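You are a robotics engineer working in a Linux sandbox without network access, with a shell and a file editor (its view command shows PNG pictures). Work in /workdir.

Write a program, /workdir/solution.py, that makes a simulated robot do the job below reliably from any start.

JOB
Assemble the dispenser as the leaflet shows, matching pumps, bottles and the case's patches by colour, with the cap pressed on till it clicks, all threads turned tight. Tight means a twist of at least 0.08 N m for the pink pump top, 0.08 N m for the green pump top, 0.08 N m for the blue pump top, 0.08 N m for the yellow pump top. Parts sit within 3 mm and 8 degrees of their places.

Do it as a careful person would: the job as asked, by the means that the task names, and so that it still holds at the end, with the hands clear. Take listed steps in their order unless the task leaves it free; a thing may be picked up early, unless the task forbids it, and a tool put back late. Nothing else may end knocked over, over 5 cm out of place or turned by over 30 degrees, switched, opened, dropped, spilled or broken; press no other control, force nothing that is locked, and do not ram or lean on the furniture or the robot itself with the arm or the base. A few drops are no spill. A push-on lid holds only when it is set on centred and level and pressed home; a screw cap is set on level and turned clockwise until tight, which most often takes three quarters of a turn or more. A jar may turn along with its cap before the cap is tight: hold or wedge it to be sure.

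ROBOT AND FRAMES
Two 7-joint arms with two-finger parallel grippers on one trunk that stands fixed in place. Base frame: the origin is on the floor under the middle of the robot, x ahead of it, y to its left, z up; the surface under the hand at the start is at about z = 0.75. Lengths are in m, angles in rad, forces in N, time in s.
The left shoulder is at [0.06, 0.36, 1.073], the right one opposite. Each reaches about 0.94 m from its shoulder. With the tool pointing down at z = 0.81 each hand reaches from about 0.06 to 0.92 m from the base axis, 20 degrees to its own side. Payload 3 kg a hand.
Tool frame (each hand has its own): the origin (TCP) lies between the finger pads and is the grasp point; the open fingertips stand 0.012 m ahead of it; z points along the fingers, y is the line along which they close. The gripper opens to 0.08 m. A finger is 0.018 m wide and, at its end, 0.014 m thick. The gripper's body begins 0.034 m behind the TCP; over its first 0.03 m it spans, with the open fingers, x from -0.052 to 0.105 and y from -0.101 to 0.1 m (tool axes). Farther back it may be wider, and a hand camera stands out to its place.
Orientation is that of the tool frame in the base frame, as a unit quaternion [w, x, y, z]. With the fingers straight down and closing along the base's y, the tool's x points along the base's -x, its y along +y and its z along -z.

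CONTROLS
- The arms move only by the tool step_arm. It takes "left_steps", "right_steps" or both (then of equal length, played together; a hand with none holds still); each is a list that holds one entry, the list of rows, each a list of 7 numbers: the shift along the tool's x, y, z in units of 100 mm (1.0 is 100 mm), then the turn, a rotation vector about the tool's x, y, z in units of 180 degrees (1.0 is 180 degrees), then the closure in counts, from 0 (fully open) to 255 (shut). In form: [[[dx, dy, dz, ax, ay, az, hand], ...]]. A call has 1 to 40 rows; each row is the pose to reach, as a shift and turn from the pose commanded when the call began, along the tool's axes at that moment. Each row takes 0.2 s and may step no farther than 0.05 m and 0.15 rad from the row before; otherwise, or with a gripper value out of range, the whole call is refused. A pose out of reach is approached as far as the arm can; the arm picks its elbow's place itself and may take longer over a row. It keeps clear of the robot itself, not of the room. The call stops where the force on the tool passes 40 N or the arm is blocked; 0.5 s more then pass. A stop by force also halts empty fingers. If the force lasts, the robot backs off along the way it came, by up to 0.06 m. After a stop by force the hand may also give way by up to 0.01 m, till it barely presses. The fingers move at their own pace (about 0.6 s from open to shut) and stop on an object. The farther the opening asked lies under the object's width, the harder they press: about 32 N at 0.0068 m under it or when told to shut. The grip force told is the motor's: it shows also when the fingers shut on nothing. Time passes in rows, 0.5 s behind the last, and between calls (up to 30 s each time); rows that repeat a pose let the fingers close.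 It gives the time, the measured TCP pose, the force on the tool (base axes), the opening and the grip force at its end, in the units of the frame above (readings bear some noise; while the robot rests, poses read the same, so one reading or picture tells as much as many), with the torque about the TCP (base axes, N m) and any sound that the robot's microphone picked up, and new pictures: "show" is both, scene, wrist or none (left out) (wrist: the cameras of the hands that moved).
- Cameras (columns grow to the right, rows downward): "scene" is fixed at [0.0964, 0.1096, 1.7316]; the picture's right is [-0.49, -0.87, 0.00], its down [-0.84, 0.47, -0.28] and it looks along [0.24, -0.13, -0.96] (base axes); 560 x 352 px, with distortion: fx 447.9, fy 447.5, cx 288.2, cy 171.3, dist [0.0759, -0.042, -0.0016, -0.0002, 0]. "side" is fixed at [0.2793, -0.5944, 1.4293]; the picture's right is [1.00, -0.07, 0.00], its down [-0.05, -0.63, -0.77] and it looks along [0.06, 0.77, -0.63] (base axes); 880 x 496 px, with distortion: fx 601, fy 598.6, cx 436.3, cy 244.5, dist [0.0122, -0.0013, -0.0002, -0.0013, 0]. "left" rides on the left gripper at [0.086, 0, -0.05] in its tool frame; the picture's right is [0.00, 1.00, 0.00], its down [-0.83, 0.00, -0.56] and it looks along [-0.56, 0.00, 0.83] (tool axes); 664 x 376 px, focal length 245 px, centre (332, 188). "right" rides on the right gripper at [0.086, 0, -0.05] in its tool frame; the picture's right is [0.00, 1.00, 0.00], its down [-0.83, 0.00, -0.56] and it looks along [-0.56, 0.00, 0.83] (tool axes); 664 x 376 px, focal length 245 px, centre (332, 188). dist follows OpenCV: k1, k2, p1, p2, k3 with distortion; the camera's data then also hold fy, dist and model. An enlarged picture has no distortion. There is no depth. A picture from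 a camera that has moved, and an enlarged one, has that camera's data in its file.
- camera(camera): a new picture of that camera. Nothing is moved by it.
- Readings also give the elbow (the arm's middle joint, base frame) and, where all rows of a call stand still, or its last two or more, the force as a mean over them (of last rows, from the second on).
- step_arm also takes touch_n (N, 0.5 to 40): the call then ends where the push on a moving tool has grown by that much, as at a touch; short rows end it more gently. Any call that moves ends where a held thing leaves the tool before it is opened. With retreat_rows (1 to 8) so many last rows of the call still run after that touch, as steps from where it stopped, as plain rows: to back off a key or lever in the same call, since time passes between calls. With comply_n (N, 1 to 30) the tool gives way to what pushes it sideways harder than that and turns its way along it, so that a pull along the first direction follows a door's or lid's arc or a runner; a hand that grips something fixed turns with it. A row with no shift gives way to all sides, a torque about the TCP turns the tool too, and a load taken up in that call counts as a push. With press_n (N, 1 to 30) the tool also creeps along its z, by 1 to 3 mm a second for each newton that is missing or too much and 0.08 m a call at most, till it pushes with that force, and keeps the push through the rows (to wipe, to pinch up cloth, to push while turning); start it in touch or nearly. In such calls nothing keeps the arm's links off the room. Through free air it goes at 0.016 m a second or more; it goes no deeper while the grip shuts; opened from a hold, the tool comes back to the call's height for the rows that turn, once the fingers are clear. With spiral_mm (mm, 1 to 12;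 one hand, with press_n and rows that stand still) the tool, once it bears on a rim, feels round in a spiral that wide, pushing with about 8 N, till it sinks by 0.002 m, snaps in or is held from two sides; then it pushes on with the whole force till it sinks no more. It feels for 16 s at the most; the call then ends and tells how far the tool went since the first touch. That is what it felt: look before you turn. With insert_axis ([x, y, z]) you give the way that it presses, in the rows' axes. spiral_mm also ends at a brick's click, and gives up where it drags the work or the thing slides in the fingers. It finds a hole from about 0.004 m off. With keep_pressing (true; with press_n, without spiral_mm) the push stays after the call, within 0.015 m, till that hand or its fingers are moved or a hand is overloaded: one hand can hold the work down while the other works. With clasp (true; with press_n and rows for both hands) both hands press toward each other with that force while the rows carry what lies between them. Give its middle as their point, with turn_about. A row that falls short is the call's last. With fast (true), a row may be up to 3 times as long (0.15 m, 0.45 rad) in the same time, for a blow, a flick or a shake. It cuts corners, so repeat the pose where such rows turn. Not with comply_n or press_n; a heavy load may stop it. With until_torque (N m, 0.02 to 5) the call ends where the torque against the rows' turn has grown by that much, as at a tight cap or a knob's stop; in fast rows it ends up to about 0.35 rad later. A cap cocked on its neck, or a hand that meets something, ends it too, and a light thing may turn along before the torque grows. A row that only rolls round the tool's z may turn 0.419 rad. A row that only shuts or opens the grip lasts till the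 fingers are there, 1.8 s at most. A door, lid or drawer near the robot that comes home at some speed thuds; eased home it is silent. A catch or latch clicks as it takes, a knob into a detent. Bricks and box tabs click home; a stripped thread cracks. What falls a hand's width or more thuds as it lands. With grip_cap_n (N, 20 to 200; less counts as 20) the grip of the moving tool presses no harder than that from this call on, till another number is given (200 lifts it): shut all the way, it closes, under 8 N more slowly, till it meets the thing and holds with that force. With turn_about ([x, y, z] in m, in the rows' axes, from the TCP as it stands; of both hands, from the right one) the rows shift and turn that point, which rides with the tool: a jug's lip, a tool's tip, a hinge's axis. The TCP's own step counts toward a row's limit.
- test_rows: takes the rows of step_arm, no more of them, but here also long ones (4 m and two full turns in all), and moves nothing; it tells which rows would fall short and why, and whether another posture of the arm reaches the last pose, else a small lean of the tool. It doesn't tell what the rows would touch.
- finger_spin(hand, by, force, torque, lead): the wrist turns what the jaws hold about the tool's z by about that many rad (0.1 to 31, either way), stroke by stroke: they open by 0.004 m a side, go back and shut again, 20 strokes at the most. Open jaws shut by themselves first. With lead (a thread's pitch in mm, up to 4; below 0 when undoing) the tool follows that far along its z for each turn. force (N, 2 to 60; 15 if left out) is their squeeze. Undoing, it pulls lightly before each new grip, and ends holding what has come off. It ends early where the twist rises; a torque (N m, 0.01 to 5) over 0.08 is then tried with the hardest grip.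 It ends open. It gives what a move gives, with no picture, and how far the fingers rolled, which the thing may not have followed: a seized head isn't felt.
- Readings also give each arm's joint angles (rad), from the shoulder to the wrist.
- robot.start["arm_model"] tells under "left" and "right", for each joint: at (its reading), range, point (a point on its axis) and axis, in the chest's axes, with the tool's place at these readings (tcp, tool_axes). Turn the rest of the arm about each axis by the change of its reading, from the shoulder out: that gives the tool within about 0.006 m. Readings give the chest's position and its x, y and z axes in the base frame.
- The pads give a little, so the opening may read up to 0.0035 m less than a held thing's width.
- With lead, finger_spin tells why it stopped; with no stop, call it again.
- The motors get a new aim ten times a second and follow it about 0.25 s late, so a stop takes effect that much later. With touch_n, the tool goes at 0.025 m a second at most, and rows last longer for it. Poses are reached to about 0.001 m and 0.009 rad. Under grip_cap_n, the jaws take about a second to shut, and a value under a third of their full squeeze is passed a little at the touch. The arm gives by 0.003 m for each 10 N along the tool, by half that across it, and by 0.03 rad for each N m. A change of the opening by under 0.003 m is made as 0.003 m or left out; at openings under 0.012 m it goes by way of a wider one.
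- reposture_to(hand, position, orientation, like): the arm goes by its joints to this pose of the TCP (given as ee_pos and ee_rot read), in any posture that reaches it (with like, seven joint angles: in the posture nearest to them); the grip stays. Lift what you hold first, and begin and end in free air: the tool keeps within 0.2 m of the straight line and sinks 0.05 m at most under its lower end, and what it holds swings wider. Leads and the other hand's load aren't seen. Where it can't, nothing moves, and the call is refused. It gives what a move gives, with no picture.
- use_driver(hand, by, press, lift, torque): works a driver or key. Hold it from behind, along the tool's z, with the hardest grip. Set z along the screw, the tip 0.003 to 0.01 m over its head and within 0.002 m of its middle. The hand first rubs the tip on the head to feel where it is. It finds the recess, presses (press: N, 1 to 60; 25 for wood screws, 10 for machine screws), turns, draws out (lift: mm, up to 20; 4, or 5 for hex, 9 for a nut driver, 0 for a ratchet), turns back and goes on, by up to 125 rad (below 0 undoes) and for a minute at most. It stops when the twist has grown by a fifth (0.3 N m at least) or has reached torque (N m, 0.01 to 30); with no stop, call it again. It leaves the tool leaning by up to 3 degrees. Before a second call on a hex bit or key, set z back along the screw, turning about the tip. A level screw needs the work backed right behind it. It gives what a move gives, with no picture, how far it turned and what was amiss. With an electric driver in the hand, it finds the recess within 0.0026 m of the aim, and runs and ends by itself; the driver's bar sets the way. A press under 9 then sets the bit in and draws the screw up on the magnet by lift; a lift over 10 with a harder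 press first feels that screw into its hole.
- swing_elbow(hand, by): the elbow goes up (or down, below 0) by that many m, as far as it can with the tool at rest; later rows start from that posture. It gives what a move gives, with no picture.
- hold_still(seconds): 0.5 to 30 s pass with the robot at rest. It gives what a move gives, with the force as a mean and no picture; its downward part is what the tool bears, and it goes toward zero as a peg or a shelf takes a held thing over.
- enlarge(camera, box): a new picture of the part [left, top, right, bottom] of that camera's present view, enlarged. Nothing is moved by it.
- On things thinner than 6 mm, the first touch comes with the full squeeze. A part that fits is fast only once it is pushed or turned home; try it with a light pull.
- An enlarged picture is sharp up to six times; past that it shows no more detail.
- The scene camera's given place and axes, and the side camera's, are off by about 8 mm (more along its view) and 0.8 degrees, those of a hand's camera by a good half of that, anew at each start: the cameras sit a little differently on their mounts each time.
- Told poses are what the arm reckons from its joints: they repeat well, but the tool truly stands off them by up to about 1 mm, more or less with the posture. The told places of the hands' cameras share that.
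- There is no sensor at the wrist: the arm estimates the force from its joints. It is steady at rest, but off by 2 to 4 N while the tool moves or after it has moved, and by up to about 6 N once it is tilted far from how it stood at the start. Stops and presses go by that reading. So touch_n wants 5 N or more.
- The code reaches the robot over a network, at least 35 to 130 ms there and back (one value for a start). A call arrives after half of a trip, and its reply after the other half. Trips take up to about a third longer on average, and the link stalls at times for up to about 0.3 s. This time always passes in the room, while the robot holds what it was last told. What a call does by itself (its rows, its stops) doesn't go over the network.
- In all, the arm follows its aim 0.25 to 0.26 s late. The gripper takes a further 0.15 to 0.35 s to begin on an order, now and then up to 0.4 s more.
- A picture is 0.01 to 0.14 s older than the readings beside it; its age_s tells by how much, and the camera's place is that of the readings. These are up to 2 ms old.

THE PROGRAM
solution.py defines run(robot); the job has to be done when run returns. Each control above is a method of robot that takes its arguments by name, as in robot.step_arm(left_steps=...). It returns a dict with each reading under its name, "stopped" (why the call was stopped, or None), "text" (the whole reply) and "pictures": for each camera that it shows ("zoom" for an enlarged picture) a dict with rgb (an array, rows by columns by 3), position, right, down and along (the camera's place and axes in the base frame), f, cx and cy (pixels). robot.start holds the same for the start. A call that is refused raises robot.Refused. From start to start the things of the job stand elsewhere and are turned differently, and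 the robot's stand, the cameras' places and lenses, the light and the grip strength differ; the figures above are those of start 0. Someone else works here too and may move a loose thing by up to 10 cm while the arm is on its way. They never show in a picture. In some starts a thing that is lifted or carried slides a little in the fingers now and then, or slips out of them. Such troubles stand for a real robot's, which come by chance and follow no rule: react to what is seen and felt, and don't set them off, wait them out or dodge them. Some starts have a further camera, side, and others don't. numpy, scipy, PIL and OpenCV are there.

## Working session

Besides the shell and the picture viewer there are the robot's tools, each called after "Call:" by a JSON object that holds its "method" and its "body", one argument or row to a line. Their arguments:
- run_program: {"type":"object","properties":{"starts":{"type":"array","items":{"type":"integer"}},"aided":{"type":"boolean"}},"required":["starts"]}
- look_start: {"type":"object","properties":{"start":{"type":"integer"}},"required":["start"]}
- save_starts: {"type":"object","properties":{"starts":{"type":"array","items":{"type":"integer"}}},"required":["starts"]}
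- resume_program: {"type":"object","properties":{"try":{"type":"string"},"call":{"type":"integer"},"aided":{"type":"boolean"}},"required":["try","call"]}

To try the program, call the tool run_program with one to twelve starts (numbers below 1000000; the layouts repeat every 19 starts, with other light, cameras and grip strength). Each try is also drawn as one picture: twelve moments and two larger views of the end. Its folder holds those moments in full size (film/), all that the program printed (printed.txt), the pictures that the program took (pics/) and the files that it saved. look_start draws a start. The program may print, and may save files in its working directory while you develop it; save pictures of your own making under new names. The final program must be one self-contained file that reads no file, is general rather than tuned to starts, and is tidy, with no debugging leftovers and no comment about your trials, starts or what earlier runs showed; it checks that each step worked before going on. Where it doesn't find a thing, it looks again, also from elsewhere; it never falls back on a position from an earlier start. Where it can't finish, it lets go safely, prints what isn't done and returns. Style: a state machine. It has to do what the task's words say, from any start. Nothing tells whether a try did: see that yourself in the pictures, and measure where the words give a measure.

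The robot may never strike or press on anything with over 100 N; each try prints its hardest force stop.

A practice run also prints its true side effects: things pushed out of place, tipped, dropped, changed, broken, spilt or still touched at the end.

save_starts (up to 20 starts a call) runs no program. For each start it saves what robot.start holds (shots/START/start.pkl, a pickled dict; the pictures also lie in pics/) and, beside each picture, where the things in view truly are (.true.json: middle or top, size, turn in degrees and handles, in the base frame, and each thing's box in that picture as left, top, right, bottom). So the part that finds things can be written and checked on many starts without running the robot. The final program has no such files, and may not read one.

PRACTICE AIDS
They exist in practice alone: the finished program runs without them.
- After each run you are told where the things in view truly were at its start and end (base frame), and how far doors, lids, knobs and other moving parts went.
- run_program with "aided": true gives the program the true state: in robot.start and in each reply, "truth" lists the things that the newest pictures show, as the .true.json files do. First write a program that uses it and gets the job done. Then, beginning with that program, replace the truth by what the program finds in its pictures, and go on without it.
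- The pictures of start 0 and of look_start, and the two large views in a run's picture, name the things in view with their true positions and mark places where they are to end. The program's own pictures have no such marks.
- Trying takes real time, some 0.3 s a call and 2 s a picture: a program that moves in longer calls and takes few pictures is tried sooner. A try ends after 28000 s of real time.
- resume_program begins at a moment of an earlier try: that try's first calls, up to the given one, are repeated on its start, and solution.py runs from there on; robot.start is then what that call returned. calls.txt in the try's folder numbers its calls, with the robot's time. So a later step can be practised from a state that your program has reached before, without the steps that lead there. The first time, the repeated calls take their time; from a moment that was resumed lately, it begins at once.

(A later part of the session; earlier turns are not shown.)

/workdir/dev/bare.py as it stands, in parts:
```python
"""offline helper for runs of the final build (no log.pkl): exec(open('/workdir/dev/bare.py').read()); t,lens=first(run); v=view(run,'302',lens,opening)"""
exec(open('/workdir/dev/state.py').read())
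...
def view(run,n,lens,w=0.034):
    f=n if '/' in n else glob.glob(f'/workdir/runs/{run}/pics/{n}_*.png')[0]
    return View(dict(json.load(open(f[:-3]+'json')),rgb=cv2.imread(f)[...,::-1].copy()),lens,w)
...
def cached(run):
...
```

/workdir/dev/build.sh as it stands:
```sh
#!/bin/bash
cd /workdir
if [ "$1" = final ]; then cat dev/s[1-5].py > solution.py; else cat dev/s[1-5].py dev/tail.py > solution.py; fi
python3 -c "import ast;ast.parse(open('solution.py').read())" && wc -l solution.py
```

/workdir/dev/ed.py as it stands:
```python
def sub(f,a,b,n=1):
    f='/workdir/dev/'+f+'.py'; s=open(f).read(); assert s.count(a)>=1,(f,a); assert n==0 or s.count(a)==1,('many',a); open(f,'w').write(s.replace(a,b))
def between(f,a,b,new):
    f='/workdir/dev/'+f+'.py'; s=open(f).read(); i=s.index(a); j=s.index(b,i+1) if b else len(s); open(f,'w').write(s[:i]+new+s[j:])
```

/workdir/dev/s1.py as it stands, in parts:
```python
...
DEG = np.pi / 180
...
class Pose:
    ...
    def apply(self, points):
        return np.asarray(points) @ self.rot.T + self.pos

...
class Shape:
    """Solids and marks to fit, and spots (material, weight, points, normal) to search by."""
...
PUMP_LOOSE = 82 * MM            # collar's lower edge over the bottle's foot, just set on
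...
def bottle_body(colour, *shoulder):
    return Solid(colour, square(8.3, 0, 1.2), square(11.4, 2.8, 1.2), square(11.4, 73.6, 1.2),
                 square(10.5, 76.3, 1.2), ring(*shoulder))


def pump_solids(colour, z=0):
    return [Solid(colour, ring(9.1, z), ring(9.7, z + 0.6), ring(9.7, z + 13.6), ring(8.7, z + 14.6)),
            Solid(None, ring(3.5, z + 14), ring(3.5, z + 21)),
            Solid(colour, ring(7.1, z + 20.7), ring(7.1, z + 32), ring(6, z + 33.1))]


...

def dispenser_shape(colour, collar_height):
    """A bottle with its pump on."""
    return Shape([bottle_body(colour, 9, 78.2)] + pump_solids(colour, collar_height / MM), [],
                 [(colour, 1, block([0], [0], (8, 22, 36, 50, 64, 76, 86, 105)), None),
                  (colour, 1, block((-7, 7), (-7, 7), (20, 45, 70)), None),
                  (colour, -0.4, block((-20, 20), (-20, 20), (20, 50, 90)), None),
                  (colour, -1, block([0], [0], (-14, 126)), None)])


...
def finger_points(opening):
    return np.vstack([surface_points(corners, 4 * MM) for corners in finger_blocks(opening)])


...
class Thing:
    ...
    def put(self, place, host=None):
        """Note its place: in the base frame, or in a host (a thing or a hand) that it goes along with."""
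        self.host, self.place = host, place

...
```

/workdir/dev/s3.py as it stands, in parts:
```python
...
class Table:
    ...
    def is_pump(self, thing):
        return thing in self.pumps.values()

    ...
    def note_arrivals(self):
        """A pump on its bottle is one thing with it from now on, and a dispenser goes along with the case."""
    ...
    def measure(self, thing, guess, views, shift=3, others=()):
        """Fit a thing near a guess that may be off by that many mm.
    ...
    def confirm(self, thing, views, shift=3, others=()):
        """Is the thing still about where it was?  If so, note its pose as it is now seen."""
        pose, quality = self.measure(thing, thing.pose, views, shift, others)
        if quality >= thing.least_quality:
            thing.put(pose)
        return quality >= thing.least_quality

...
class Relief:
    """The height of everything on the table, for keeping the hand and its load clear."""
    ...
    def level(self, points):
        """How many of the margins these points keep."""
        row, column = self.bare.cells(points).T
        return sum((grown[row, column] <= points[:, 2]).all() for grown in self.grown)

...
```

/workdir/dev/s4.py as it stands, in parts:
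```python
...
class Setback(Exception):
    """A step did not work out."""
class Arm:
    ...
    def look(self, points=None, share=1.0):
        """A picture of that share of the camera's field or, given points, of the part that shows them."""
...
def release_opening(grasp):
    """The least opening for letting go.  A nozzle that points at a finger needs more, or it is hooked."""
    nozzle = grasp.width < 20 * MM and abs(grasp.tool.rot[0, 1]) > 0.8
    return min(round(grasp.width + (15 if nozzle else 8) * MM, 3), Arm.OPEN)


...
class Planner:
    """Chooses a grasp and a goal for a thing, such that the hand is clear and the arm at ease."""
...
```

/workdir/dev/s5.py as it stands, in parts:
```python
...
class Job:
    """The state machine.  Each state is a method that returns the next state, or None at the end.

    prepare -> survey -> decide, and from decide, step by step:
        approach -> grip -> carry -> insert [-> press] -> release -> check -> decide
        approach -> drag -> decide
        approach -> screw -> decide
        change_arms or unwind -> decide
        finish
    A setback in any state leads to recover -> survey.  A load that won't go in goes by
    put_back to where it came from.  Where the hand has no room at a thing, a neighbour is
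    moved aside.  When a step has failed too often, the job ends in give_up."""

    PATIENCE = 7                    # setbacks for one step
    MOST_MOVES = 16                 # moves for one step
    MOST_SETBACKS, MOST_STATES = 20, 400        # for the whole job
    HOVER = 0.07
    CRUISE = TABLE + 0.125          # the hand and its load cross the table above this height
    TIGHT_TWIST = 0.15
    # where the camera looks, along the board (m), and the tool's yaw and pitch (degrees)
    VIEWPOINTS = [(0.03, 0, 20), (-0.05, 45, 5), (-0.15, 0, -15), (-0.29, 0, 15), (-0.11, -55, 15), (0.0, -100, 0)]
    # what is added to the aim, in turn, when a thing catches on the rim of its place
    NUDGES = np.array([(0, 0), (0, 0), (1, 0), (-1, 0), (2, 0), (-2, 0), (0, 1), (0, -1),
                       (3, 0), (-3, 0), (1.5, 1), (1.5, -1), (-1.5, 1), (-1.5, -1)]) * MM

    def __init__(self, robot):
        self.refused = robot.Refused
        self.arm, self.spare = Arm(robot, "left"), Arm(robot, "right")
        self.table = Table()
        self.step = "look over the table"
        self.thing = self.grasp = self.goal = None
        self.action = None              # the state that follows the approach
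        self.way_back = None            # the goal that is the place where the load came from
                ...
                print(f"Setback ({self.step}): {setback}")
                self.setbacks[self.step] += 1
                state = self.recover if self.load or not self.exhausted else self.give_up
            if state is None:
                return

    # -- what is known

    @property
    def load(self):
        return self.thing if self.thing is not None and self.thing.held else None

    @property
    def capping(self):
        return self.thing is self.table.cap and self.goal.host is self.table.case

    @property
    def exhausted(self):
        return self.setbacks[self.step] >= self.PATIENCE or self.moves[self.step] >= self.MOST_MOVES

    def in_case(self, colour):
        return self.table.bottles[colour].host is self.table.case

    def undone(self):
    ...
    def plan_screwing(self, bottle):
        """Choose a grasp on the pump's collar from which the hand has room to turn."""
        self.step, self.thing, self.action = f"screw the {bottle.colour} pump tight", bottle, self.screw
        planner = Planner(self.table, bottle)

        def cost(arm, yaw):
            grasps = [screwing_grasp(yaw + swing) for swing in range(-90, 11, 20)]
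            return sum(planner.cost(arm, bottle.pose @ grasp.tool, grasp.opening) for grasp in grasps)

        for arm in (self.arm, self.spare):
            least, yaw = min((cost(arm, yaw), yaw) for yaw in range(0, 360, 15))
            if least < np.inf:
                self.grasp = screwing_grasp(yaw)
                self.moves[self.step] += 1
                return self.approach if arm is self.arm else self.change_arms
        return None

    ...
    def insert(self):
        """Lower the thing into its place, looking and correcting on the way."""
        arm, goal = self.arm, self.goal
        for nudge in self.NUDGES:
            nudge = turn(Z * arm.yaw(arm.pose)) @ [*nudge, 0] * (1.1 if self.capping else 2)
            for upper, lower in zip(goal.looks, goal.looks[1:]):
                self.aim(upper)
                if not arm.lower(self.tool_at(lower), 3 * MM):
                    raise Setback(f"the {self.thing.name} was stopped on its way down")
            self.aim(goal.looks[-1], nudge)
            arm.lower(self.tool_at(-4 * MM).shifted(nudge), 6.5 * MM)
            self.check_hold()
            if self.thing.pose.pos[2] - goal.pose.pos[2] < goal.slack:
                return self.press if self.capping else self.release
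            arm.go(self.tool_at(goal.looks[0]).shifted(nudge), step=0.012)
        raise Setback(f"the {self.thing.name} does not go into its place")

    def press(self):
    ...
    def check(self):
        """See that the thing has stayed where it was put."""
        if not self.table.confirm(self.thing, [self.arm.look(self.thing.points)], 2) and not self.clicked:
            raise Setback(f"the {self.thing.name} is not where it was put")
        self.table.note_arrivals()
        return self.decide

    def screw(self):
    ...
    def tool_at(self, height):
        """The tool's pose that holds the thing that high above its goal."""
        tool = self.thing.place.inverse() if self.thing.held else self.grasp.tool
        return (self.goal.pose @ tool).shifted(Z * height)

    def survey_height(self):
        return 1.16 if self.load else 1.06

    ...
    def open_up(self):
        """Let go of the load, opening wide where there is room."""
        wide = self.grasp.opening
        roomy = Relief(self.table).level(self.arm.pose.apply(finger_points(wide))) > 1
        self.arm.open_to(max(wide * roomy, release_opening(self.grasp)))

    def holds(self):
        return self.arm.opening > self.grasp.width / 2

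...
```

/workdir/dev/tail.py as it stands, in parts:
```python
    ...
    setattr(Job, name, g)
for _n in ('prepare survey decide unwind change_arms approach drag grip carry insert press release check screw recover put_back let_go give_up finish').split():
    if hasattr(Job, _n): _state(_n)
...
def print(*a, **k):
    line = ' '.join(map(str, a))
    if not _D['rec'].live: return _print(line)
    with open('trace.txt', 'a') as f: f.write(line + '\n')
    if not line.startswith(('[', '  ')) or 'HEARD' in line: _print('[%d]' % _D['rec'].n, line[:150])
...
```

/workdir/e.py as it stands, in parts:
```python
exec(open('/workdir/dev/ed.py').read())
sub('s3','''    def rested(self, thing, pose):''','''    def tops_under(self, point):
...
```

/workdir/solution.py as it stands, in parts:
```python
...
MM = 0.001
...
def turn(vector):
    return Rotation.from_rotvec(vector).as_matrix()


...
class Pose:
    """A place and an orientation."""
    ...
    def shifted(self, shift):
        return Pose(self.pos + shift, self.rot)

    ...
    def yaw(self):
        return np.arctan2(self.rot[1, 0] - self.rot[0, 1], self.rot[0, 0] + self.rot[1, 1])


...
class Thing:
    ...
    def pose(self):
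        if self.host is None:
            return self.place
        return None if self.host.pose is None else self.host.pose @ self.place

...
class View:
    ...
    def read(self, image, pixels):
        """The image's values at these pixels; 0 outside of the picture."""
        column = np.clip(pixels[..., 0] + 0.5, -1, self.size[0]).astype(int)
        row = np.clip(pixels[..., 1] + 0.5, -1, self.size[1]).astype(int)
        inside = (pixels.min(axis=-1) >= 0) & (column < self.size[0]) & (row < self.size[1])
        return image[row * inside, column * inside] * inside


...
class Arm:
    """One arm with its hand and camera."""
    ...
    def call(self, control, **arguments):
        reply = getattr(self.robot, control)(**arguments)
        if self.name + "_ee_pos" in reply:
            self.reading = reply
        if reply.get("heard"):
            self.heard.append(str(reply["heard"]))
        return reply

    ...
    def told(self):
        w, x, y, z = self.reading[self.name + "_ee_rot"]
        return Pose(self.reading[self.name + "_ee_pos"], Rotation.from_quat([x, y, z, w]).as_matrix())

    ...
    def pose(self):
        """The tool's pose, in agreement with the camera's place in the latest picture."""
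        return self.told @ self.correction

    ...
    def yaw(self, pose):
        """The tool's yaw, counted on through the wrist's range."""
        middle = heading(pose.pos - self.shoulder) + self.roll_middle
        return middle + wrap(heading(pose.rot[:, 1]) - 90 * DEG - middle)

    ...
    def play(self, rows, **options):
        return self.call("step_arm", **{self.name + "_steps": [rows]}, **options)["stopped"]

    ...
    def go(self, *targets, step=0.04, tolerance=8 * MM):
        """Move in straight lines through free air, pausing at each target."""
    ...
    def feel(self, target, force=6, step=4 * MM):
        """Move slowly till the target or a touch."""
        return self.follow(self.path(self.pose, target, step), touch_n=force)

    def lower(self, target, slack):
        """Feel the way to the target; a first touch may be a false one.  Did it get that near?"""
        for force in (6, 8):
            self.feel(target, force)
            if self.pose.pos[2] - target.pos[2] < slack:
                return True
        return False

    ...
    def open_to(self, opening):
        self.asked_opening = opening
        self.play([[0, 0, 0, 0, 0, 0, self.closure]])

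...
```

View /workdir/v1.png

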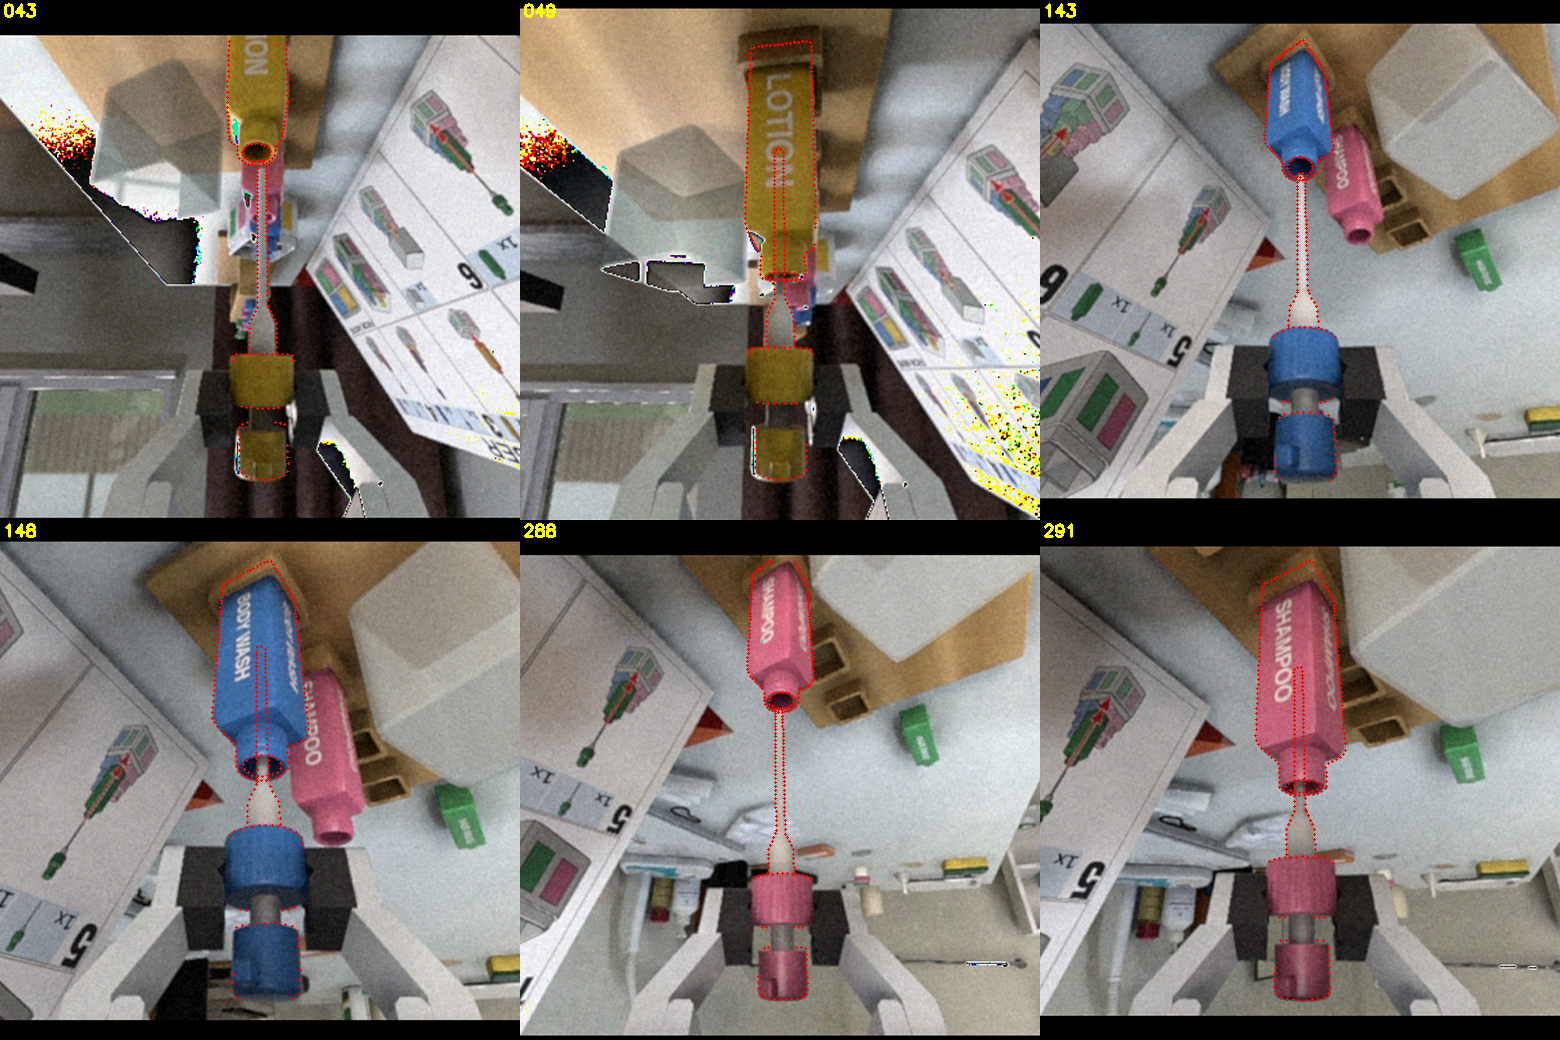

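```bash
cd /workdir; sed -n '36,48p;121,135p;256,267p' runs/025_start253/calls.txt | tr '\n' ';'; cat > dev/x1.py <<'E'


def run(robot):
    np.set_printoptions(precision=4, suppress=True, linewidth=200)
    arm = Arm(robot, "left"); arm.asked_opening = 0
    def show(tag, c='blue'):
        r = arm.call("camera", camera="left")
        T = {t['name']: t for t in r['truth']}
        b, p = T[c + ' travel bottle'], T[c + ' pump top']
        print(tag, 'tcp', arm.told.pos, 'w', arm.opening, 'F', arm.reading['left_wrist_force'], 'bottle', b['centre'], b.get('tilt'), 'pump', p['centre'], p.get('tilt'), p['yaw'], arm.heard)
    show('start')
    p0 = arm.pose
    for k, d in enumerate([(0, 0), (2, 0), (-2, 0), (0, 2), (0, -2)]):
        s = turn(Z * arm.yaw(p0)) @ [*d, 0] * MM
        arm.go(p0.shifted(Z * 2 * MM + s))
        print(arm.feel(p0.shifted(-Z * 10 * MM + s), 6))
        show(str(d))
        if arm.pose.pos[2] < p0.pos[2] - 3 * MM: break
    arm.open_to(0.036); show('open')
E
cat dev/s[1-4].py dev/x1.py > solution.py
```

```text
36 73.5 s step_arm;37 74.5 s step_arm;38 75.4 s step_arm;39 78.8 s step_arm;40 78.8 s camera;41 80.0 s step_arm;42 81.0 s step_arm;43 81.9 s step_arm;44 84.0 s step_arm;45 85.1 s step_arm;46 86.5 s step_arm;47 88.3 s step_arm;48 88.3 s enlarge;121 244.3 s enlarge;122 245.3 s step_arm;123 246.3 s step_arm;124 247.2 s step_arm;125 250.6 s step_arm;126 250.6 s enlarge;127 251.8 s step_arm;128 252.7 s step_arm;129 253.7 s step_arm;130 254.6 s step_arm;131 256.8 s step_arm;132 258.1 s step_arm;133 259.3 s step_arm;134 261.0 s step_arm;135 261.1 s enlarge;256 474.2 s camera;257 475.4 s step_arm;258 478.8 s step_arm;259 478.8 s enlarge;260 479.9 s step_arm;261 480.9 s step_arm;262 481.8 s step_arm;263 484.1 s step_arm;264 485.3 s step_arm;265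 486.5 s step_arm;266 488.3 s step_arm;267 488.3 s enlarge;
```

Call:
{"method": "resume_program", "body": {
  "try": "025_start253",
  "call": 132,
  "aided": true
}}

```text
start 253: the program ran to its end; ended at 262 s after 6 calls; force stops 0; side effects: none; picture: runs/026_start253/film.png
truly, at the start (base frame, m): dispenser case middle [0.73, 0.0, 0.78], turned -116.0 degrees; pink travel bottle middle [0.723, 0.153, 0.806], turned -85.0 degrees; green travel bottle middle [0.668, 0.356, 0.762], turned 149.0 degrees; blue travel bottle middle [0.728, 0.099, 0.806], turned -85.0 degrees; yellow travel bottle middle [0.718, 0.207, 0.806], turned -85.0 degrees; pink pump top middle [0.716, -0.162, 0.819], turned -96.0 degrees; green pump top middle [0.705, -0.27, 0.819], turned -96.0 degrees; blue pump top middle [0.721, -0.109, 0.819], turned -96.0 degrees; yellow pump top middle [0.71, -0.216, 0.819], turned -96.0 degrees; dispenser cap middle [0.66, 0.138, 0.796], turned 114.0 degrees; pump rack middle [0.713, -0.189, 0.794], turned -96.0 degrees; bottle board middle [0.681, 0.176, 0.763], turned -85.0 degrees; dispenser leaflet middle [0.912, 0.0, 0.883], turned -90.0 degrees; right desk drawer middle [0.74, -0.003, 0.649], slid to 0.0 (shut 0.0, open 0.35)
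truly, at the end (base frame, m): dispenser case middle [0.73, -0.001, 0.78], turned -116.0 degrees; pink travel bottle middle [0.723, 0.153, 0.806], turned -85.0 degrees; green travel bottle middle [0.668, 0.356, 0.762], turned 149.0 degrees; blue travel bottle middle [0.728, 0.099, 0.806], turned -85.0 degrees; yellow travel bottle middle [0.747, 0.005, 0.797], turned 155.0 degrees; pink pump top middle [0.716, -0.163, 0.819], turned -96.0 degrees; green pump top middle [0.705, -0.27, 0.819], turned -96.0 degrees; blue pump top middle [0.728, 0.098, 0.826], turned 2.0 degrees; yellow pump top middle [0.747, 0.005, 0.813], turned -24.0 degrees; dispenser cap middle [0.66, 0.138, 0.796], turned 114.0 degrees; bottle board middle [0.681, 0.176, 0.763], turned -85.0 degrees; dispenser leaflet middle [0.912, 0.0, 0.883], turned -90.0 degrees; right desk drawer middle [0.74, -0.003, 0.649], slid to 0.0 (shut 0.0, open 0.35); pump rack middle [0.713, -0.19, 0.794], turned -96.0 degrees; crumpled tissue middle [0.972, 0.319, 0.757], its own corners [[0.905, 0.332, 0.76], [0.958, 0.255, 0.758], [1.038, 0.299, 0.756], [1.003, 0.386, 0.755]], 74% lying open; leather pouch middle [1.103, 0.098, 0.789]
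truly, parts that move: right desk drawer slides from 0 (shut) to 350 (open) mm: 0 at the start, 0 to 0 on the way, 0 at the end; hand soap pump slides from 0 (shut) to 13 (open) mm: -0 at the start, -0 to -0 on the way, -0 at the end
start tcp [0.7286 0.0982 0.8666] w 0.0187 F [1.0, 0.1, 2.8] bottle [0.728, 0.099, 0.806] 0 pump [0.728, 0.098, 0.832] 1 2.0 []
stopped in row 3 (left hand): the force on the tool changed by as much as was asked; the commanded pose now lies on the row's line, as far along as the tool got
(0, 0) tcp [0.7287 0.0981 0.8605] w 0.0187 F [1.7, 1.1, 2.0] bottle [0.728, 0.098, 0.807] 1 pump [0.728, 0.098, 0.826] 1 2.0 []
open tcp [0.7287 0.098  0.8604] w 0.0357 F [1.8, 1.0, 1.3] bottle [0.728, 0.099, 0.806] 0 pump [0.728, 0.098, 0.826] 0 2.0 []
```

```bash
cd /workdir; cat > dev/x1.py <<'E'


def run(robot):
    np.set_printoptions(precision=4, suppress=True, linewidth=200)
    arm = Arm(robot, "left"); arm.asked_opening = 0.04
    def show(tag, c='pink'):
        r = arm.call("camera", camera="left")
        T = {t['name']: t for t in r['truth']}
        b = T[c + ' travel bottle']
        print(tag, 'tcp', arm.told.pos, 'w', arm.opening, arm.reading['left_gripper_force'], 'F', arm.reading['left_wrist_force'], 'bottle', b['centre'], b.get('tilt'), b['yaw'], arm.heard)
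    show('start')
    p0 = arm.pose
    arm.call('hold_still', seconds=2); show('still')
    arm.go(p0.shifted(Z * 0.008), step=0.004); show('up 8')
    arm.go(p0.shifted(Z * 0.07), step=0.015); show('up 70')
    arm.open_to(0); show('shut')
    arm.lower(p0.shifted(-Z * 4 * MM), 6.5 * MM); show('down')
    arm.open_to(0.04); show('open')
    arm.go(p0.shifted(Z * 0.07), step=0.015); show('up 70')
E
cat dev/s[1-4].py dev/x1.py > solution.py
```

```text
(no output)
```

Call:
{"method": "resume_program", "body": {
  "try": "025_start248",
  "call": 63,
  "aided": true
}}

```text
start 248: the program ran to its end; ended at 125 s after 16 calls; force stops 0; side effects: none; picture: runs/027_start248/film.png
truly, at the start (base frame, m): dispenser case middle [0.464, -0.026, 0.78], turned -87.0 degrees; pink travel bottle middle [0.512, 0.146, 0.806], turned 127.0 degrees; green travel bottle middle [0.472, 0.368, 0.762], turned 2.0 degrees; blue travel bottle middle [0.509, 0.076, 0.806], turned -152.0 degrees; yellow travel bottle middle [0.48, 0.207, 0.806], turned -90.0 degrees; pink pump top middle [0.489, -0.173, 0.819], turned -92.0 degrees; green pump top middle [0.486, -0.281, 0.819], turned -92.0 degrees; blue pump top middle [0.491, -0.119, 0.819], turned -92.0 degrees; yellow pump top middle [0.488, -0.227, 0.819], turned -92.0 degrees; dispenser cap middle [0.367, 0.214, 0.796], turned 76.0 degrees; pump rack middle [0.489, -0.2, 0.794], turned -92.0 degrees; dispenser leaflet middle [0.659, -0.109, 0.883], turned -90.0 degrees; hand soap pump middle [0.826, -0.186, 0.937], slid to -0.0 (shut 0.0, open 0.013); bottle board middle [0.44, 0.18, 0.763], turned -90.0 degrees; crumpled tissue middle [0.722, 0.319, 0.757], its own corners [[0.655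, 0.332, 0.76], [0.708, 0.255, 0.758], [0.788, 0.299, 0.756], [0.753, 0.386, 0.755]], 74% lying open; right desk drawer middle [0.49, -0.003, 0.649], slid to 0.0 (shut 0.0, open 0.35)
truly, at the end (base frame, m): dispenser case middle [0.464, -0.026, 0.78], turned -87.0 degrees; pink travel bottle middle [0.48, 0.152, 0.806], turned 0.0 degrees; green travel bottle middle [0.472, 0.368, 0.762], turned 2.0 degrees; blue travel bottle middle [0.481, 0.099, 0.806], turned -179.0 degrees; yellow travel bottle middle [0.48, 0.207, 0.806], turned -90.0 degrees; pink pump top middle [0.489, -0.173, 0.819], turned -92.0 degrees; green pump top middle [0.486, -0.281, 0.819], turned -92.0 degrees; blue pump top middle [0.491, -0.119, 0.819], turned -92.0 degrees; yellow pump top middle [0.488, -0.227, 0.819], turned -92.0 degrees; dispenser cap middle [0.367, 0.214, 0.796], turned 77.0 degrees; bottle board middle [0.44, 0.18, 0.763], turned -90.0 degrees; right desk drawer middle [0.49, -0.003, 0.649], slid to 0.0 (shut 0.0, open 0.35); dispenser leaflet middle [0.659, -0.109, 0.883], turned -90.0 degrees; crumpled tissue middle [0.722, 0.319, 0.757], its own corners [[0.655, 0.332, 0.76], [0.708, 0.255, 0.758], [0.788, 0.299, 0.756], [0.753, 0.386, 0.755]], 74% lying open; pump rack middle [0.489, -0.2, 0.794], turned -92.0 degrees; leather pouch middle [0.853, 0.098, 0.789]
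truly, parts that move: hand soap pump slides from 0 (shut) to 13 (open) mm: -0 at the start, -0 to -0 on the way, -0 at the end; right desk drawer slides from 0 (shut) to 350 (open) mm: 0 at the start, 0 to 0 on the way, 0 at the end
start tcp [0.4803 0.1536 0.8304] w 0.0316 0.1 F [1.4, 0.3, 0.5] bottle [0.483, 0.153, 0.807] 5 0.0 []
still tcp [0.4803 0.1536 0.8305] w 0.0316 0.1 F [1.6, 0.2, 0.4] bottle [0.483, 0.153, 0.807] 5 0.0 []
up 8 tcp [0.4796 0.1537 0.8381] w 0.0394 0.1 F [-1.5, 0.5, 0.1] bottle [0.485, 0.153, 0.815] 6 0.0 []
up 70 tcp [0.4804 0.1537 0.9004] w 0.0394 0.1 F [1.1, -0.9, -0.6] bottle [0.48, 0.152, 0.806] 0 0.0 []
shut tcp [0.4805 0.1537 0.9004] w 0.0 32.2 F [1.3, -0.9, -0.3] bottle [0.48, 0.152, 0.806] 0 0.0 []
down tcp [0.4807 0.154  0.8631] w 0.0 31.5 F [-2.3, 0.5, 2.5] bottle [0.48, 0.152, 0.807] 0 0.0 []
open tcp [0.4806 0.154  0.8631] w 0.04 0.0 F [-2.5, 0.6, 1.6] bottle [0.48, 0.152, 0.806] 0 0.0 []
up 70 tcp [0.4799 0.1532 0.9001] w 0.04 0.0 F [-1.4, 0.2, 0.0] bottle [0.48, 0.152, 0.806] 0 0.0 []
```

```bash
cd /workdir; python3 - <<'E'
s=open('dev/x1.py').read()
s=s[:s.index("    show('start')")].replace("0.04\n","0.031\n")+'''    p0 = arm.pose
    arm.go(p0.shifted(Z * 0.07), step=0.015); show('up 70')
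    for k in range(3):
        arm.open_to(0); show('shut')
        if arm.opening < 0.01: break
        arm.go(p0.shifted(Z * 0.03))
        arm.lower(p0.shifted(-Z * 4 * MM), 6.5 * MM); show('down')
        arm.open_to(0.031); show('open')
        if k:
            p = arm.pose
            arm.go(p @ Pose(Y * 3 * MM), p @ Pose(-Y * 3 * MM), p); show('wiggled')
        arm.go(p0.shifted(Z * 0.07), step=0.015); show('up 70')
'''
open('dev/x1.py','w').write(s)
E
cat dev/s[1-4].py dev/x1.py > solution.py
```

```text
(no output)
```

Call:
{"method": "resume_program", "body": {
  "try": "025_start248",
  "call": 63,
  "aided": true
}}

```text
start 248: the program ran to its end; ended at 142 s after 33 calls; force stops 0; side effects: dp pink is still touched; picture: runs/028_start248/film.png
truly, at the start (base frame, m): dispenser case middle [0.464, -0.026, 0.78], turned -87.0 degrees; pink travel bottle middle [0.512, 0.146, 0.806], turned 127.0 degrees; green travel bottle middle [0.472, 0.368, 0.762], turned 2.0 degrees; blue travel bottle middle [0.509, 0.076, 0.806], turned -152.0 degrees; yellow travel bottle middle [0.48, 0.207, 0.806], turned -90.0 degrees; pink pump top middle [0.489, -0.173, 0.819], turned -92.0 degrees; green pump top middle [0.486, -0.281, 0.819], turned -92.0 degrees; blue pump top middle [0.491, -0.119, 0.819], turned -92.0 degrees; yellow pump top middle [0.488, -0.227, 0.819], turned -92.0 degrees; dispenser cap middle [0.367, 0.214, 0.796], turned 76.0 degrees; pump rack middle [0.489, -0.2, 0.794], turned -92.0 degrees; dispenser leaflet middle [0.659, -0.109, 0.883], turned -90.0 degrees; hand soap pump middle [0.826, -0.186, 0.937], slid to -0.0 (shut 0.0, open 0.013); bottle board middle [0.44, 0.18, 0.763], turned -90.0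 degrees; crumpled tissue middle [0.722, 0.319, 0.757], its own corners [[0.655, 0.332, 0.76], [0.708, 0.255, 0.758], [0.788, 0.299, 0.756], [0.753, 0.386, 0.755]], 74% lying open; right desk drawer middle [0.49, -0.003, 0.649], slid to 0.0 (shut 0.0, open 0.35)
truly, at the end (base frame, m): dispenser case middle [0.464, -0.026, 0.78], turned -87.0 degrees; pink travel bottle middle [0.482, 0.153, 0.877], turned 0.0 degrees; green travel bottle middle [0.472, 0.368, 0.762], turned 2.0 degrees; blue travel bottle middle [0.481, 0.099, 0.806], turned -179.0 degrees; yellow travel bottle middle [0.48, 0.207, 0.806], turned -90.0 degrees; pink pump top middle [0.489, -0.173, 0.819], turned -92.0 degrees; green pump top middle [0.486, -0.281, 0.819], turned -92.0 degrees; blue pump top middle [0.491, -0.119, 0.819], turned -92.0 degrees; yellow pump top middle [0.488, -0.227, 0.819], turned -92.0 degrees; dispenser cap middle [0.367, 0.214, 0.796], turned 77.0 degrees; bottle board middle [0.44, 0.18, 0.763], turned -90.0 degrees; right desk drawer middle [0.49, -0.003, 0.649], slid to 0.0 (shut 0.0, open 0.35); dispenser leaflet middle [0.659, -0.109, 0.883], turned -90.0 degrees; crumpled tissue middle [0.722, 0.319, 0.757], its own corners [[0.655, 0.332, 0.76], [0.708, 0.255, 0.758], [0.788, 0.299, 0.756], [0.753, 0.386, 0.755]], 74% lying open; pump rack middle [0.489, -0.2, 0.794], turned -92.0 degrees; leather pouch middle [0.853, 0.098, 0.789]
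truly, parts that move: hand soap pump slides from 0 (shut) to 13 (open) mm: -0 at the start, -0 to -0 on the way, -0 at the end; right desk drawer slides from 0 (shut) to 350 (open) mm: 0 at the start, 0 to 0 on the way, 0 at the end
up 70 tcp [0.4801 0.1539 0.9003] w 0.0316 0.0 F [-0.1, 0.5, 2.0] bottle [0.483, 0.153, 0.877] 5 0.0 []
shut tcp [0.4802 0.1538 0.9002] w 0.0226 41.5 F [-0.3, 0.4, 2.2] bottle [0.48, 0.153, 0.877] 2 0.0 []
down tcp [0.4806 0.1532 0.8304] w 0.0226 41.2 F [-0.9, 0.3, 0.2] bottle [0.48, 0.153, 0.807] 1 0.0 []
open tcp [0.4806 0.1532 0.8303] w 0.0316 0.1 F [-0.8, 0.4, -0.6] bottle [0.483, 0.153, 0.807] 5 0.0 []
up 70 tcp [0.48   0.1542 0.9001] w 0.0316 0.1 F [-1.2, 1.8, 0.8] bottle [0.482, 0.154, 0.877] 5 0.0 []
shut tcp [0.48   0.1541 0.9   ] w 0.0226 41.4 F [-1.3, 1.6, 1.1] bottle [0.48, 0.154, 0.877] 2 0.0 []
down tcp [0.481  0.1537 0.8303] w 0.0226 40.8 F [0.7, 2.0, 2.3] bottle [0.481, 0.153, 0.807] 2 0.0 []
open tcp [0.4806 0.153  0.8304] w 0.0307 0.0 F [0.7, 2.1, 0.9] bottle [0.483, 0.153, 0.807] 4 0.0 []
wiggled tcp [0.4803 0.1533 0.8305] w 0.0307 0.1 F [-1.2, 0.7, 0.6] bottle [0.483, 0.153, 0.807] 3 0.0 []
up 70 tcp [0.4803 0.1539 0.9003] w 0.0307 0.1 F [-1.1, 1.1, 0.3] bottle [0.483, 0.153, 0.877] 3 0.0 []
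shut tcp [0.4804 0.1539 0.9002] w 0.0226 40.8 F [-0.4, 1.4, -0.6] bottle [0.48, 0.153, 0.877] 2 0.0 []
down tcp [0.481  0.154  0.8303] w 0.0226 42.3 F [-1.3, 0.9, 2.2] bottle [0.481, 0.154, 0.807] 2 0.0 []
open tcp [0.4808 0.1538 0.8301] w 0.0307 0.0 F [-1.5, 0.6, 0.8] bottle [0.483, 0.154, 0.807] 4 0.0 []
wiggled tcp [0.4805 0.1538 0.8302] w 0.0307 0.1 F [-0.3, -0.8, 0.6] bottle [0.483, 0.154, 0.807] 4 0.0 []
up 70 tcp [0.4798 0.1537 0.8999] w 0.0307 0.0 F [-0.2, 2.4, -1.3] bottle [0.482, 0.153, 0.877] 3 0.0 []
```

```bash
cd /workdir; python3 - <<'E'
s=open('dev/x1.py').read()
s=s[:s.index("    p0 = arm.pose")].replace("        print(tag,","        show.b = b\n        if tag: print(tag,")+'''    p0 = arm.pose
    arm.open_to(0.048); show('open 48')
    arm.go(p0.shifted(Z * 0.07), step=0.015); show('up 70')
    rng = np.random.default_rng(0)
    for cap in (200, 24):
        out = []
        for k in range(12):
            c = np.array(show.b['centre'])
            if abs(c[2] - 0.806) > 0.003: print('lost', c); return
            p = Pose([c[0], c[1], 0.830], p0.rot) @ Pose(rng.uniform(-1.5, 1.5, 3) * MM)
            arm.asked_opening = 0.036
            arm.go(p, step=0.02)
            arm.asked_opening = 0
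            arm.play([[0] * 6 + [255]], grip_cap_n=cap)
            w, f = arm.opening, arm.reading['left_gripper_force']
            arm.go(p.shifted(Z * 0.008), p)
            arm.open_to(0.031); show('')
            out.append((w, f, show.b.get('tilt')))
            arm.open_to(0.048); show('')
        print(cap, out)
'''
open('dev/x1.py','w').write(s)
E
cat dev/s[1-4].py dev/x1.py > solution.py
```

```text
(no output)
```

Call:
{"method": "resume_program", "body": {
  "try": "025_start248",
  "call": 63,
  "aided": true
}}

```text
start 248: the program ran to its end; ended at 281 s after 172 calls; force stops 0; side effects: none; picture: runs/029_start248/film.png
truly, at the start (base frame, m): dispenser case middle [0.464, -0.026, 0.78], turned -87.0 degrees; pink travel bottle middle [0.512, 0.146, 0.806], turned 127.0 degrees; green travel bottle middle [0.472, 0.368, 0.762], turned 2.0 degrees; blue travel bottle middle [0.509, 0.076, 0.806], turned -152.0 degrees; yellow travel bottle middle [0.48, 0.207, 0.806], turned -90.0 degrees; pink pump top middle [0.489, -0.173, 0.819], turned -92.0 degrees; green pump top middle [0.486, -0.281, 0.819], turned -92.0 degrees; blue pump top middle [0.491, -0.119, 0.819], turned -92.0 degrees; yellow pump top middle [0.488, -0.227, 0.819], turned -92.0 degrees; dispenser cap middle [0.367, 0.214, 0.796], turned 76.0 degrees; pump rack middle [0.489, -0.2, 0.794], turned -92.0 degrees; dispenser leaflet middle [0.659, -0.109, 0.883], turned -90.0 degrees; hand soap pump middle [0.826, -0.186, 0.937], slid to -0.0 (shut 0.0, open 0.013); bottle board middle [0.44, 0.18, 0.763], turned -90.0 degrees; crumpled tissue middle [0.722, 0.319, 0.757], its own corners [[0.655, 0.332, 0.76], [0.708, 0.255, 0.758], [0.788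, 0.299, 0.756], [0.753, 0.386, 0.755]], 74% lying open; right desk drawer middle [0.49, -0.003, 0.649], slid to 0.0 (shut 0.0, open 0.35)
truly, at the end (base frame, m): dispenser case middle [0.464, -0.026, 0.78], turned -87.0 degrees; pink travel bottle middle [0.481, 0.149, 0.806], turned 0.0 degrees; green travel bottle middle [0.472, 0.368, 0.762], turned 2.0 degrees; blue travel bottle middle [0.48, 0.096, 0.806], turned -180.0 degrees; yellow travel bottle middle [0.48, 0.203, 0.806], turned -90.0 degrees; pink pump top middle [0.489, -0.173, 0.819], turned -92.0 degrees; green pump top middle [0.486, -0.281, 0.819], turned -92.0 degrees; blue pump top middle [0.491, -0.119, 0.819], turned -92.0 degrees; yellow pump top middle [0.488, -0.227, 0.819], turned -92.0 degrees; dispenser cap middle [0.369, 0.211, 0.796], turned 76.0 degrees; bottle board middle [0.441, 0.177, 0.763], turned -90.0 degrees; right desk drawer middle [0.49, -0.003, 0.649], slid to 0.0 (shut 0.0, open 0.35); crumpled tissue middle [0.722, 0.319, 0.757], its own corners [[0.655, 0.332, 0.76], [0.708, 0.255, 0.758], [0.788, 0.299, 0.756], [0.753, 0.386, 0.755]], 74% lying open; dispenser leaflet middle [0.659, -0.109, 0.883], turned -90.0 degrees; pump rack middle [0.489, -0.2, 0.794], turned -92.0 degrees; leather pouch middle [0.853, 0.098, 0.789]
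truly, parts that move: hand soap pump slides from 0 (shut) to 13 (open) mm: -0 at the start, -0 to -0 on the way, -0 at the end; right desk drawer slides from 0 (shut) to 350 (open) mm: 0 at the start, 0 to 0 on the way, 0 at the end
open 48 tcp [0.4802 0.1537 0.8303] w 0.0476 0.0 F [1.0, 0.6, 0.3] bottle [0.488, 0.153, 0.809] 11 0.0 []
up 70 tcp [0.4799 0.1535 0.9005] w 0.0476 0.0 F [-0.3, -0.1, 0.9] bottle [0.481, 0.153, 0.806] 0 0.0 []
200 [(0.0226, 41.2, 0), (0.0226, 40.9, 0), (0.0226, 41.3, 0), (0.0226, 41.0, 0), (0.0226, 41.4, 0), (0.0229, 41.3, 0), (0.0226, 41.0, 0), (0.0226, 40.2, 0), (0.0226, 40.8, 0), (0.0226, 40.9, 0), (0.0226, 41.1, 0), (0.0226, 41.3, 0)]
24 [(0.0229, 23.9, 0), (0.0226, 24.5, 3), (0.0229, 21.2, 0), (0.0229, 24.6, 0), (0.0229, 21.7, 0), (0.0229, 24.5, 0), (0.0229, 21.2, 0), (0.0226, 24.4, 0), (0.0226, 23.8, 0), (0.0229, 21.0, 0), (0.0229, 24.0, 4), (0.0229, 21.2, 0)]
```

```bash
cd /workdir; export OMP_NUM_THREADS=1 OPENBLAS_NUM_THREADS=1; python3 - <<'E'
exec(open('/workdir/dev/ed.py').read())
sub('s1','''def dispenser_shape(colour, collar_height):
    """A bottle with its pump on."""
    return Shape([bottle_body(colour, 9, 78.2)] + pump_solids(colour, collar_height / MM), [],
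''','''def dispenser_shape(colour, collar_height, pump_edges=True):
    """A bottle with its pump on."""
    return Shape([bottle_body(colour, 9, 78.2)] + pump_solids(colour if pump_edges else None, collar_height / MM), [],
''')
sub('s5','''        approach -> grip -> carry -> insert [-> press] -> release -> check -> decide
''','''        approach -> grip -> carry -> insert [-> ease_in or press] -> release -> check -> decide
''')
sub('s5','''    NUDGES = np.array([(0, 0), (0, 0), (1, 0), (-1, 0), (2, 0), (-2, 0), (0, 1), (0, -1),
                       (3, 0), (-3, 0), (1.5, 1), (1.5, -1), (-1.5, 1), (-1.5, -1)]) * MM
''','''    NUDGES = [(0, 0), (0, 0), (1, 0), (-1, 0), (2, 0), (-2, 0), (0, 1), (0, -1),
              (3, 0), (-3, 0), (1.5, 1), (1.5, -1), (-1.5, 1), (-1.5, -1)]
''')
sub('s5','''    @property
    def exhausted(self):
''','''    @property
    def shortfall(self):
        """How far the load is above its goal."""
        return self.thing.pose.pos[2] - self.goal.pose.pos[2]

    @property
    def exhausted(self):
''')
sub('s5','''        planner = Planner(self.table, bottle)

        def cost(arm, yaw):
''','''        if self.setbacks[self.step]:        # the pump may sit askew, so the bottle's own edges are the guide
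            bottle.shape = dispenser_shape(bottle.colour, PUMP_LOOSE, pump_edges=False)
        planner = Planner(self.table, bottle)

        def cost(arm, yaw):
''')
sub('s5','''        for nudge in self.NUDGES:
            nudge = turn(Z * arm.yaw(arm.pose)) @ [*nudge, 0] * (1.1 if self.capping else 2)
''','''        for nudge in self.nudges(1.1 * MM if self.capping else 2 * MM):
''')
sub('s5','''            if self.thing.pose.pos[2] - goal.pose.pos[2] < goal.slack:
                return self.press if self.capping else self.release
            arm.go(self.tool_at(goal.looks[0]).shifted(nudge), step=0.012)
        raise Setback(f"the {self.thing.name} does not go into its place")
''','''            if self.shortfall < goal.slack:
                if self.table.is_pump(self.thing) and goal.host is not None:
                    return self.ease_in
                return self.press if self.capping else self.release
            arm.go(self.tool_at(goal.looks[0]).shifted(nudge), step=0.012)
        raise Setback(f"the {self.thing.name} does not go into its place")

    def ease_in(self):
        """Work a pump's collar off the rim of the neck.  The thread may have caught, so it is hardly lifted."""
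        for nudge in self.nudges(MM)[1:8]:
            if self.shortfall < 4 * MM:
                break
            self.arm.go(self.tool_at(self.shortfall + 2 * MM).shifted(nudge))
            self.arm.lower(self.tool_at(-4 * MM).shifted(nudge), 6.5 * MM)
        return self.release
''')
sub('s5','''        """See that the thing has stayed where it was put."""
        if not self.table.confirm(self.thing, [self.arm.look(self.thing.points)], 2) and not self.clicked:
            raise Setback(f"the {self.thing.name} is not where it was put")
        self.table.note_arrivals()
        return self.decide
''','''        """See that the thing has stayed where it was put.  If not, feel whether it clings to a finger."""
        if self.table.confirm(self.thing, [self.arm.look(self.thing.points)], 2) or self.clicked:
            self.table.note_arrivals()
            return self.decide
        self.arm.open_to(0)
        if self.holds():
            self.thing.put(self.seat, self.arm)
        raise Setback(f"the {self.thing.name} is not where it was put")
''')
sub('s5','''    def survey_height(self):
''','''    def nudges(self, size):
        """The nudges at that size, along and across the hand."""
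        return [turn(Z * self.arm.yaw(self.arm.pose)) @ [*nudge, 0] * size for nudge in self.NUDGES]

    def survey_height(self):
''')
sub('s5','''        """Let go of the load, opening wide where there is room."""
        wide = self.grasp.opening
        roomy = Relief(self.table).level(self.arm.pose.apply(finger_points(wide))) > 1
        self.arm.open_to(max(wide * roomy, release_opening(self.grasp)))
''','''        """Let go of the load, opening wide where there is room, so that it can't cling to a finger."""
        relief = Relief(self.table)
        wide = [min(round(self.grasp.width + more * MM, 3), Arm.OPEN) for more in (12, 17, 24)]
        roomy = [opening for opening in wide if relief.level(self.arm.pose.apply(finger_points(opening))) > 1]
        self.arm.open_to(max([release_opening(self.grasp)] + roomy))
''')
E
sed -i 's/grip carry insert press/grip carry insert ease_in press/' dev/tail.py
cat > t13.py <<'E'
exec(open('/workdir/dev/bare.py').read())
run='025_start253'; t,lens=cached(run)
for ns,c in ((('083','085'),'yellow'),(('161',),'blue'),(('186',),'blue'),(('207','209'),'blue'),(('231','233'),'blue'),(('302',),'pink'),(('323',),'pink'),(('344',),'pink'),(('406','408'),'pink'),(('428','430'),'pink')):
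    b=t.bottles[c]; b.shape=dispenser_shape(c,PUMP_LOOSE,False); V=[view(run,n,lens) for n in ns]
    if c in t.pumps: del t.pumps[c]
    if c!='yellow': t.bottles['yellow'].put(None)
    if c=='pink': t.bottles['blue'].put(None)
    for k in range(len(V)):
        p,q=t.measure(b,b.pose,V[:k+1]); print(ns[k],c,p.pos,round(p.yaw/DEG),round(p.tilt/DEG,1),round(q,2))
E
python3 t13.py
```

```text
083 yellow [0.7185 0.2042 0.762 ] 96 0.0 1.02
085 yellow [0.7185 0.2042 0.762 ] 97 0.0 1.01
161 blue [0.728  0.0969 0.762 ] 4 0.0 0.96
186 blue [0.7276 0.0967 0.7621] 4 0.5 0.95
207 blue [0.7277 0.0965 0.7621] 4 0.4 0.96
209 blue [0.7279 0.097  0.762 ] 4 0.0 1.03
231 blue [0.7282 0.097  0.762 ] 4 0.0 1.02
233 blue [0.7281 0.0968 0.762 ] 4 0.0 1.03
302 pink [0.7227 0.1499 0.762 ] 4 0.0 1.01
323 pink [0.7224 0.1497 0.762 ] 4 0.0 1.07
344 pink [0.7226 0.1494 0.762 ] 3 0.0 1.06
406 pink [0.7226 0.1498 0.762 ] 4 0.0 1.06
408 pink [0.7225 0.1497 0.762 ] 4 0.0 1.06
428 pink [0.7224 0.1494 0.762 ] 4 0.0 1.07
430 pink [0.7225 0.1495 0.762 ] 4 0.0 1.06
```

```bash
cd /workdir; dev/build.sh
```

```text
2241 solution.py
```

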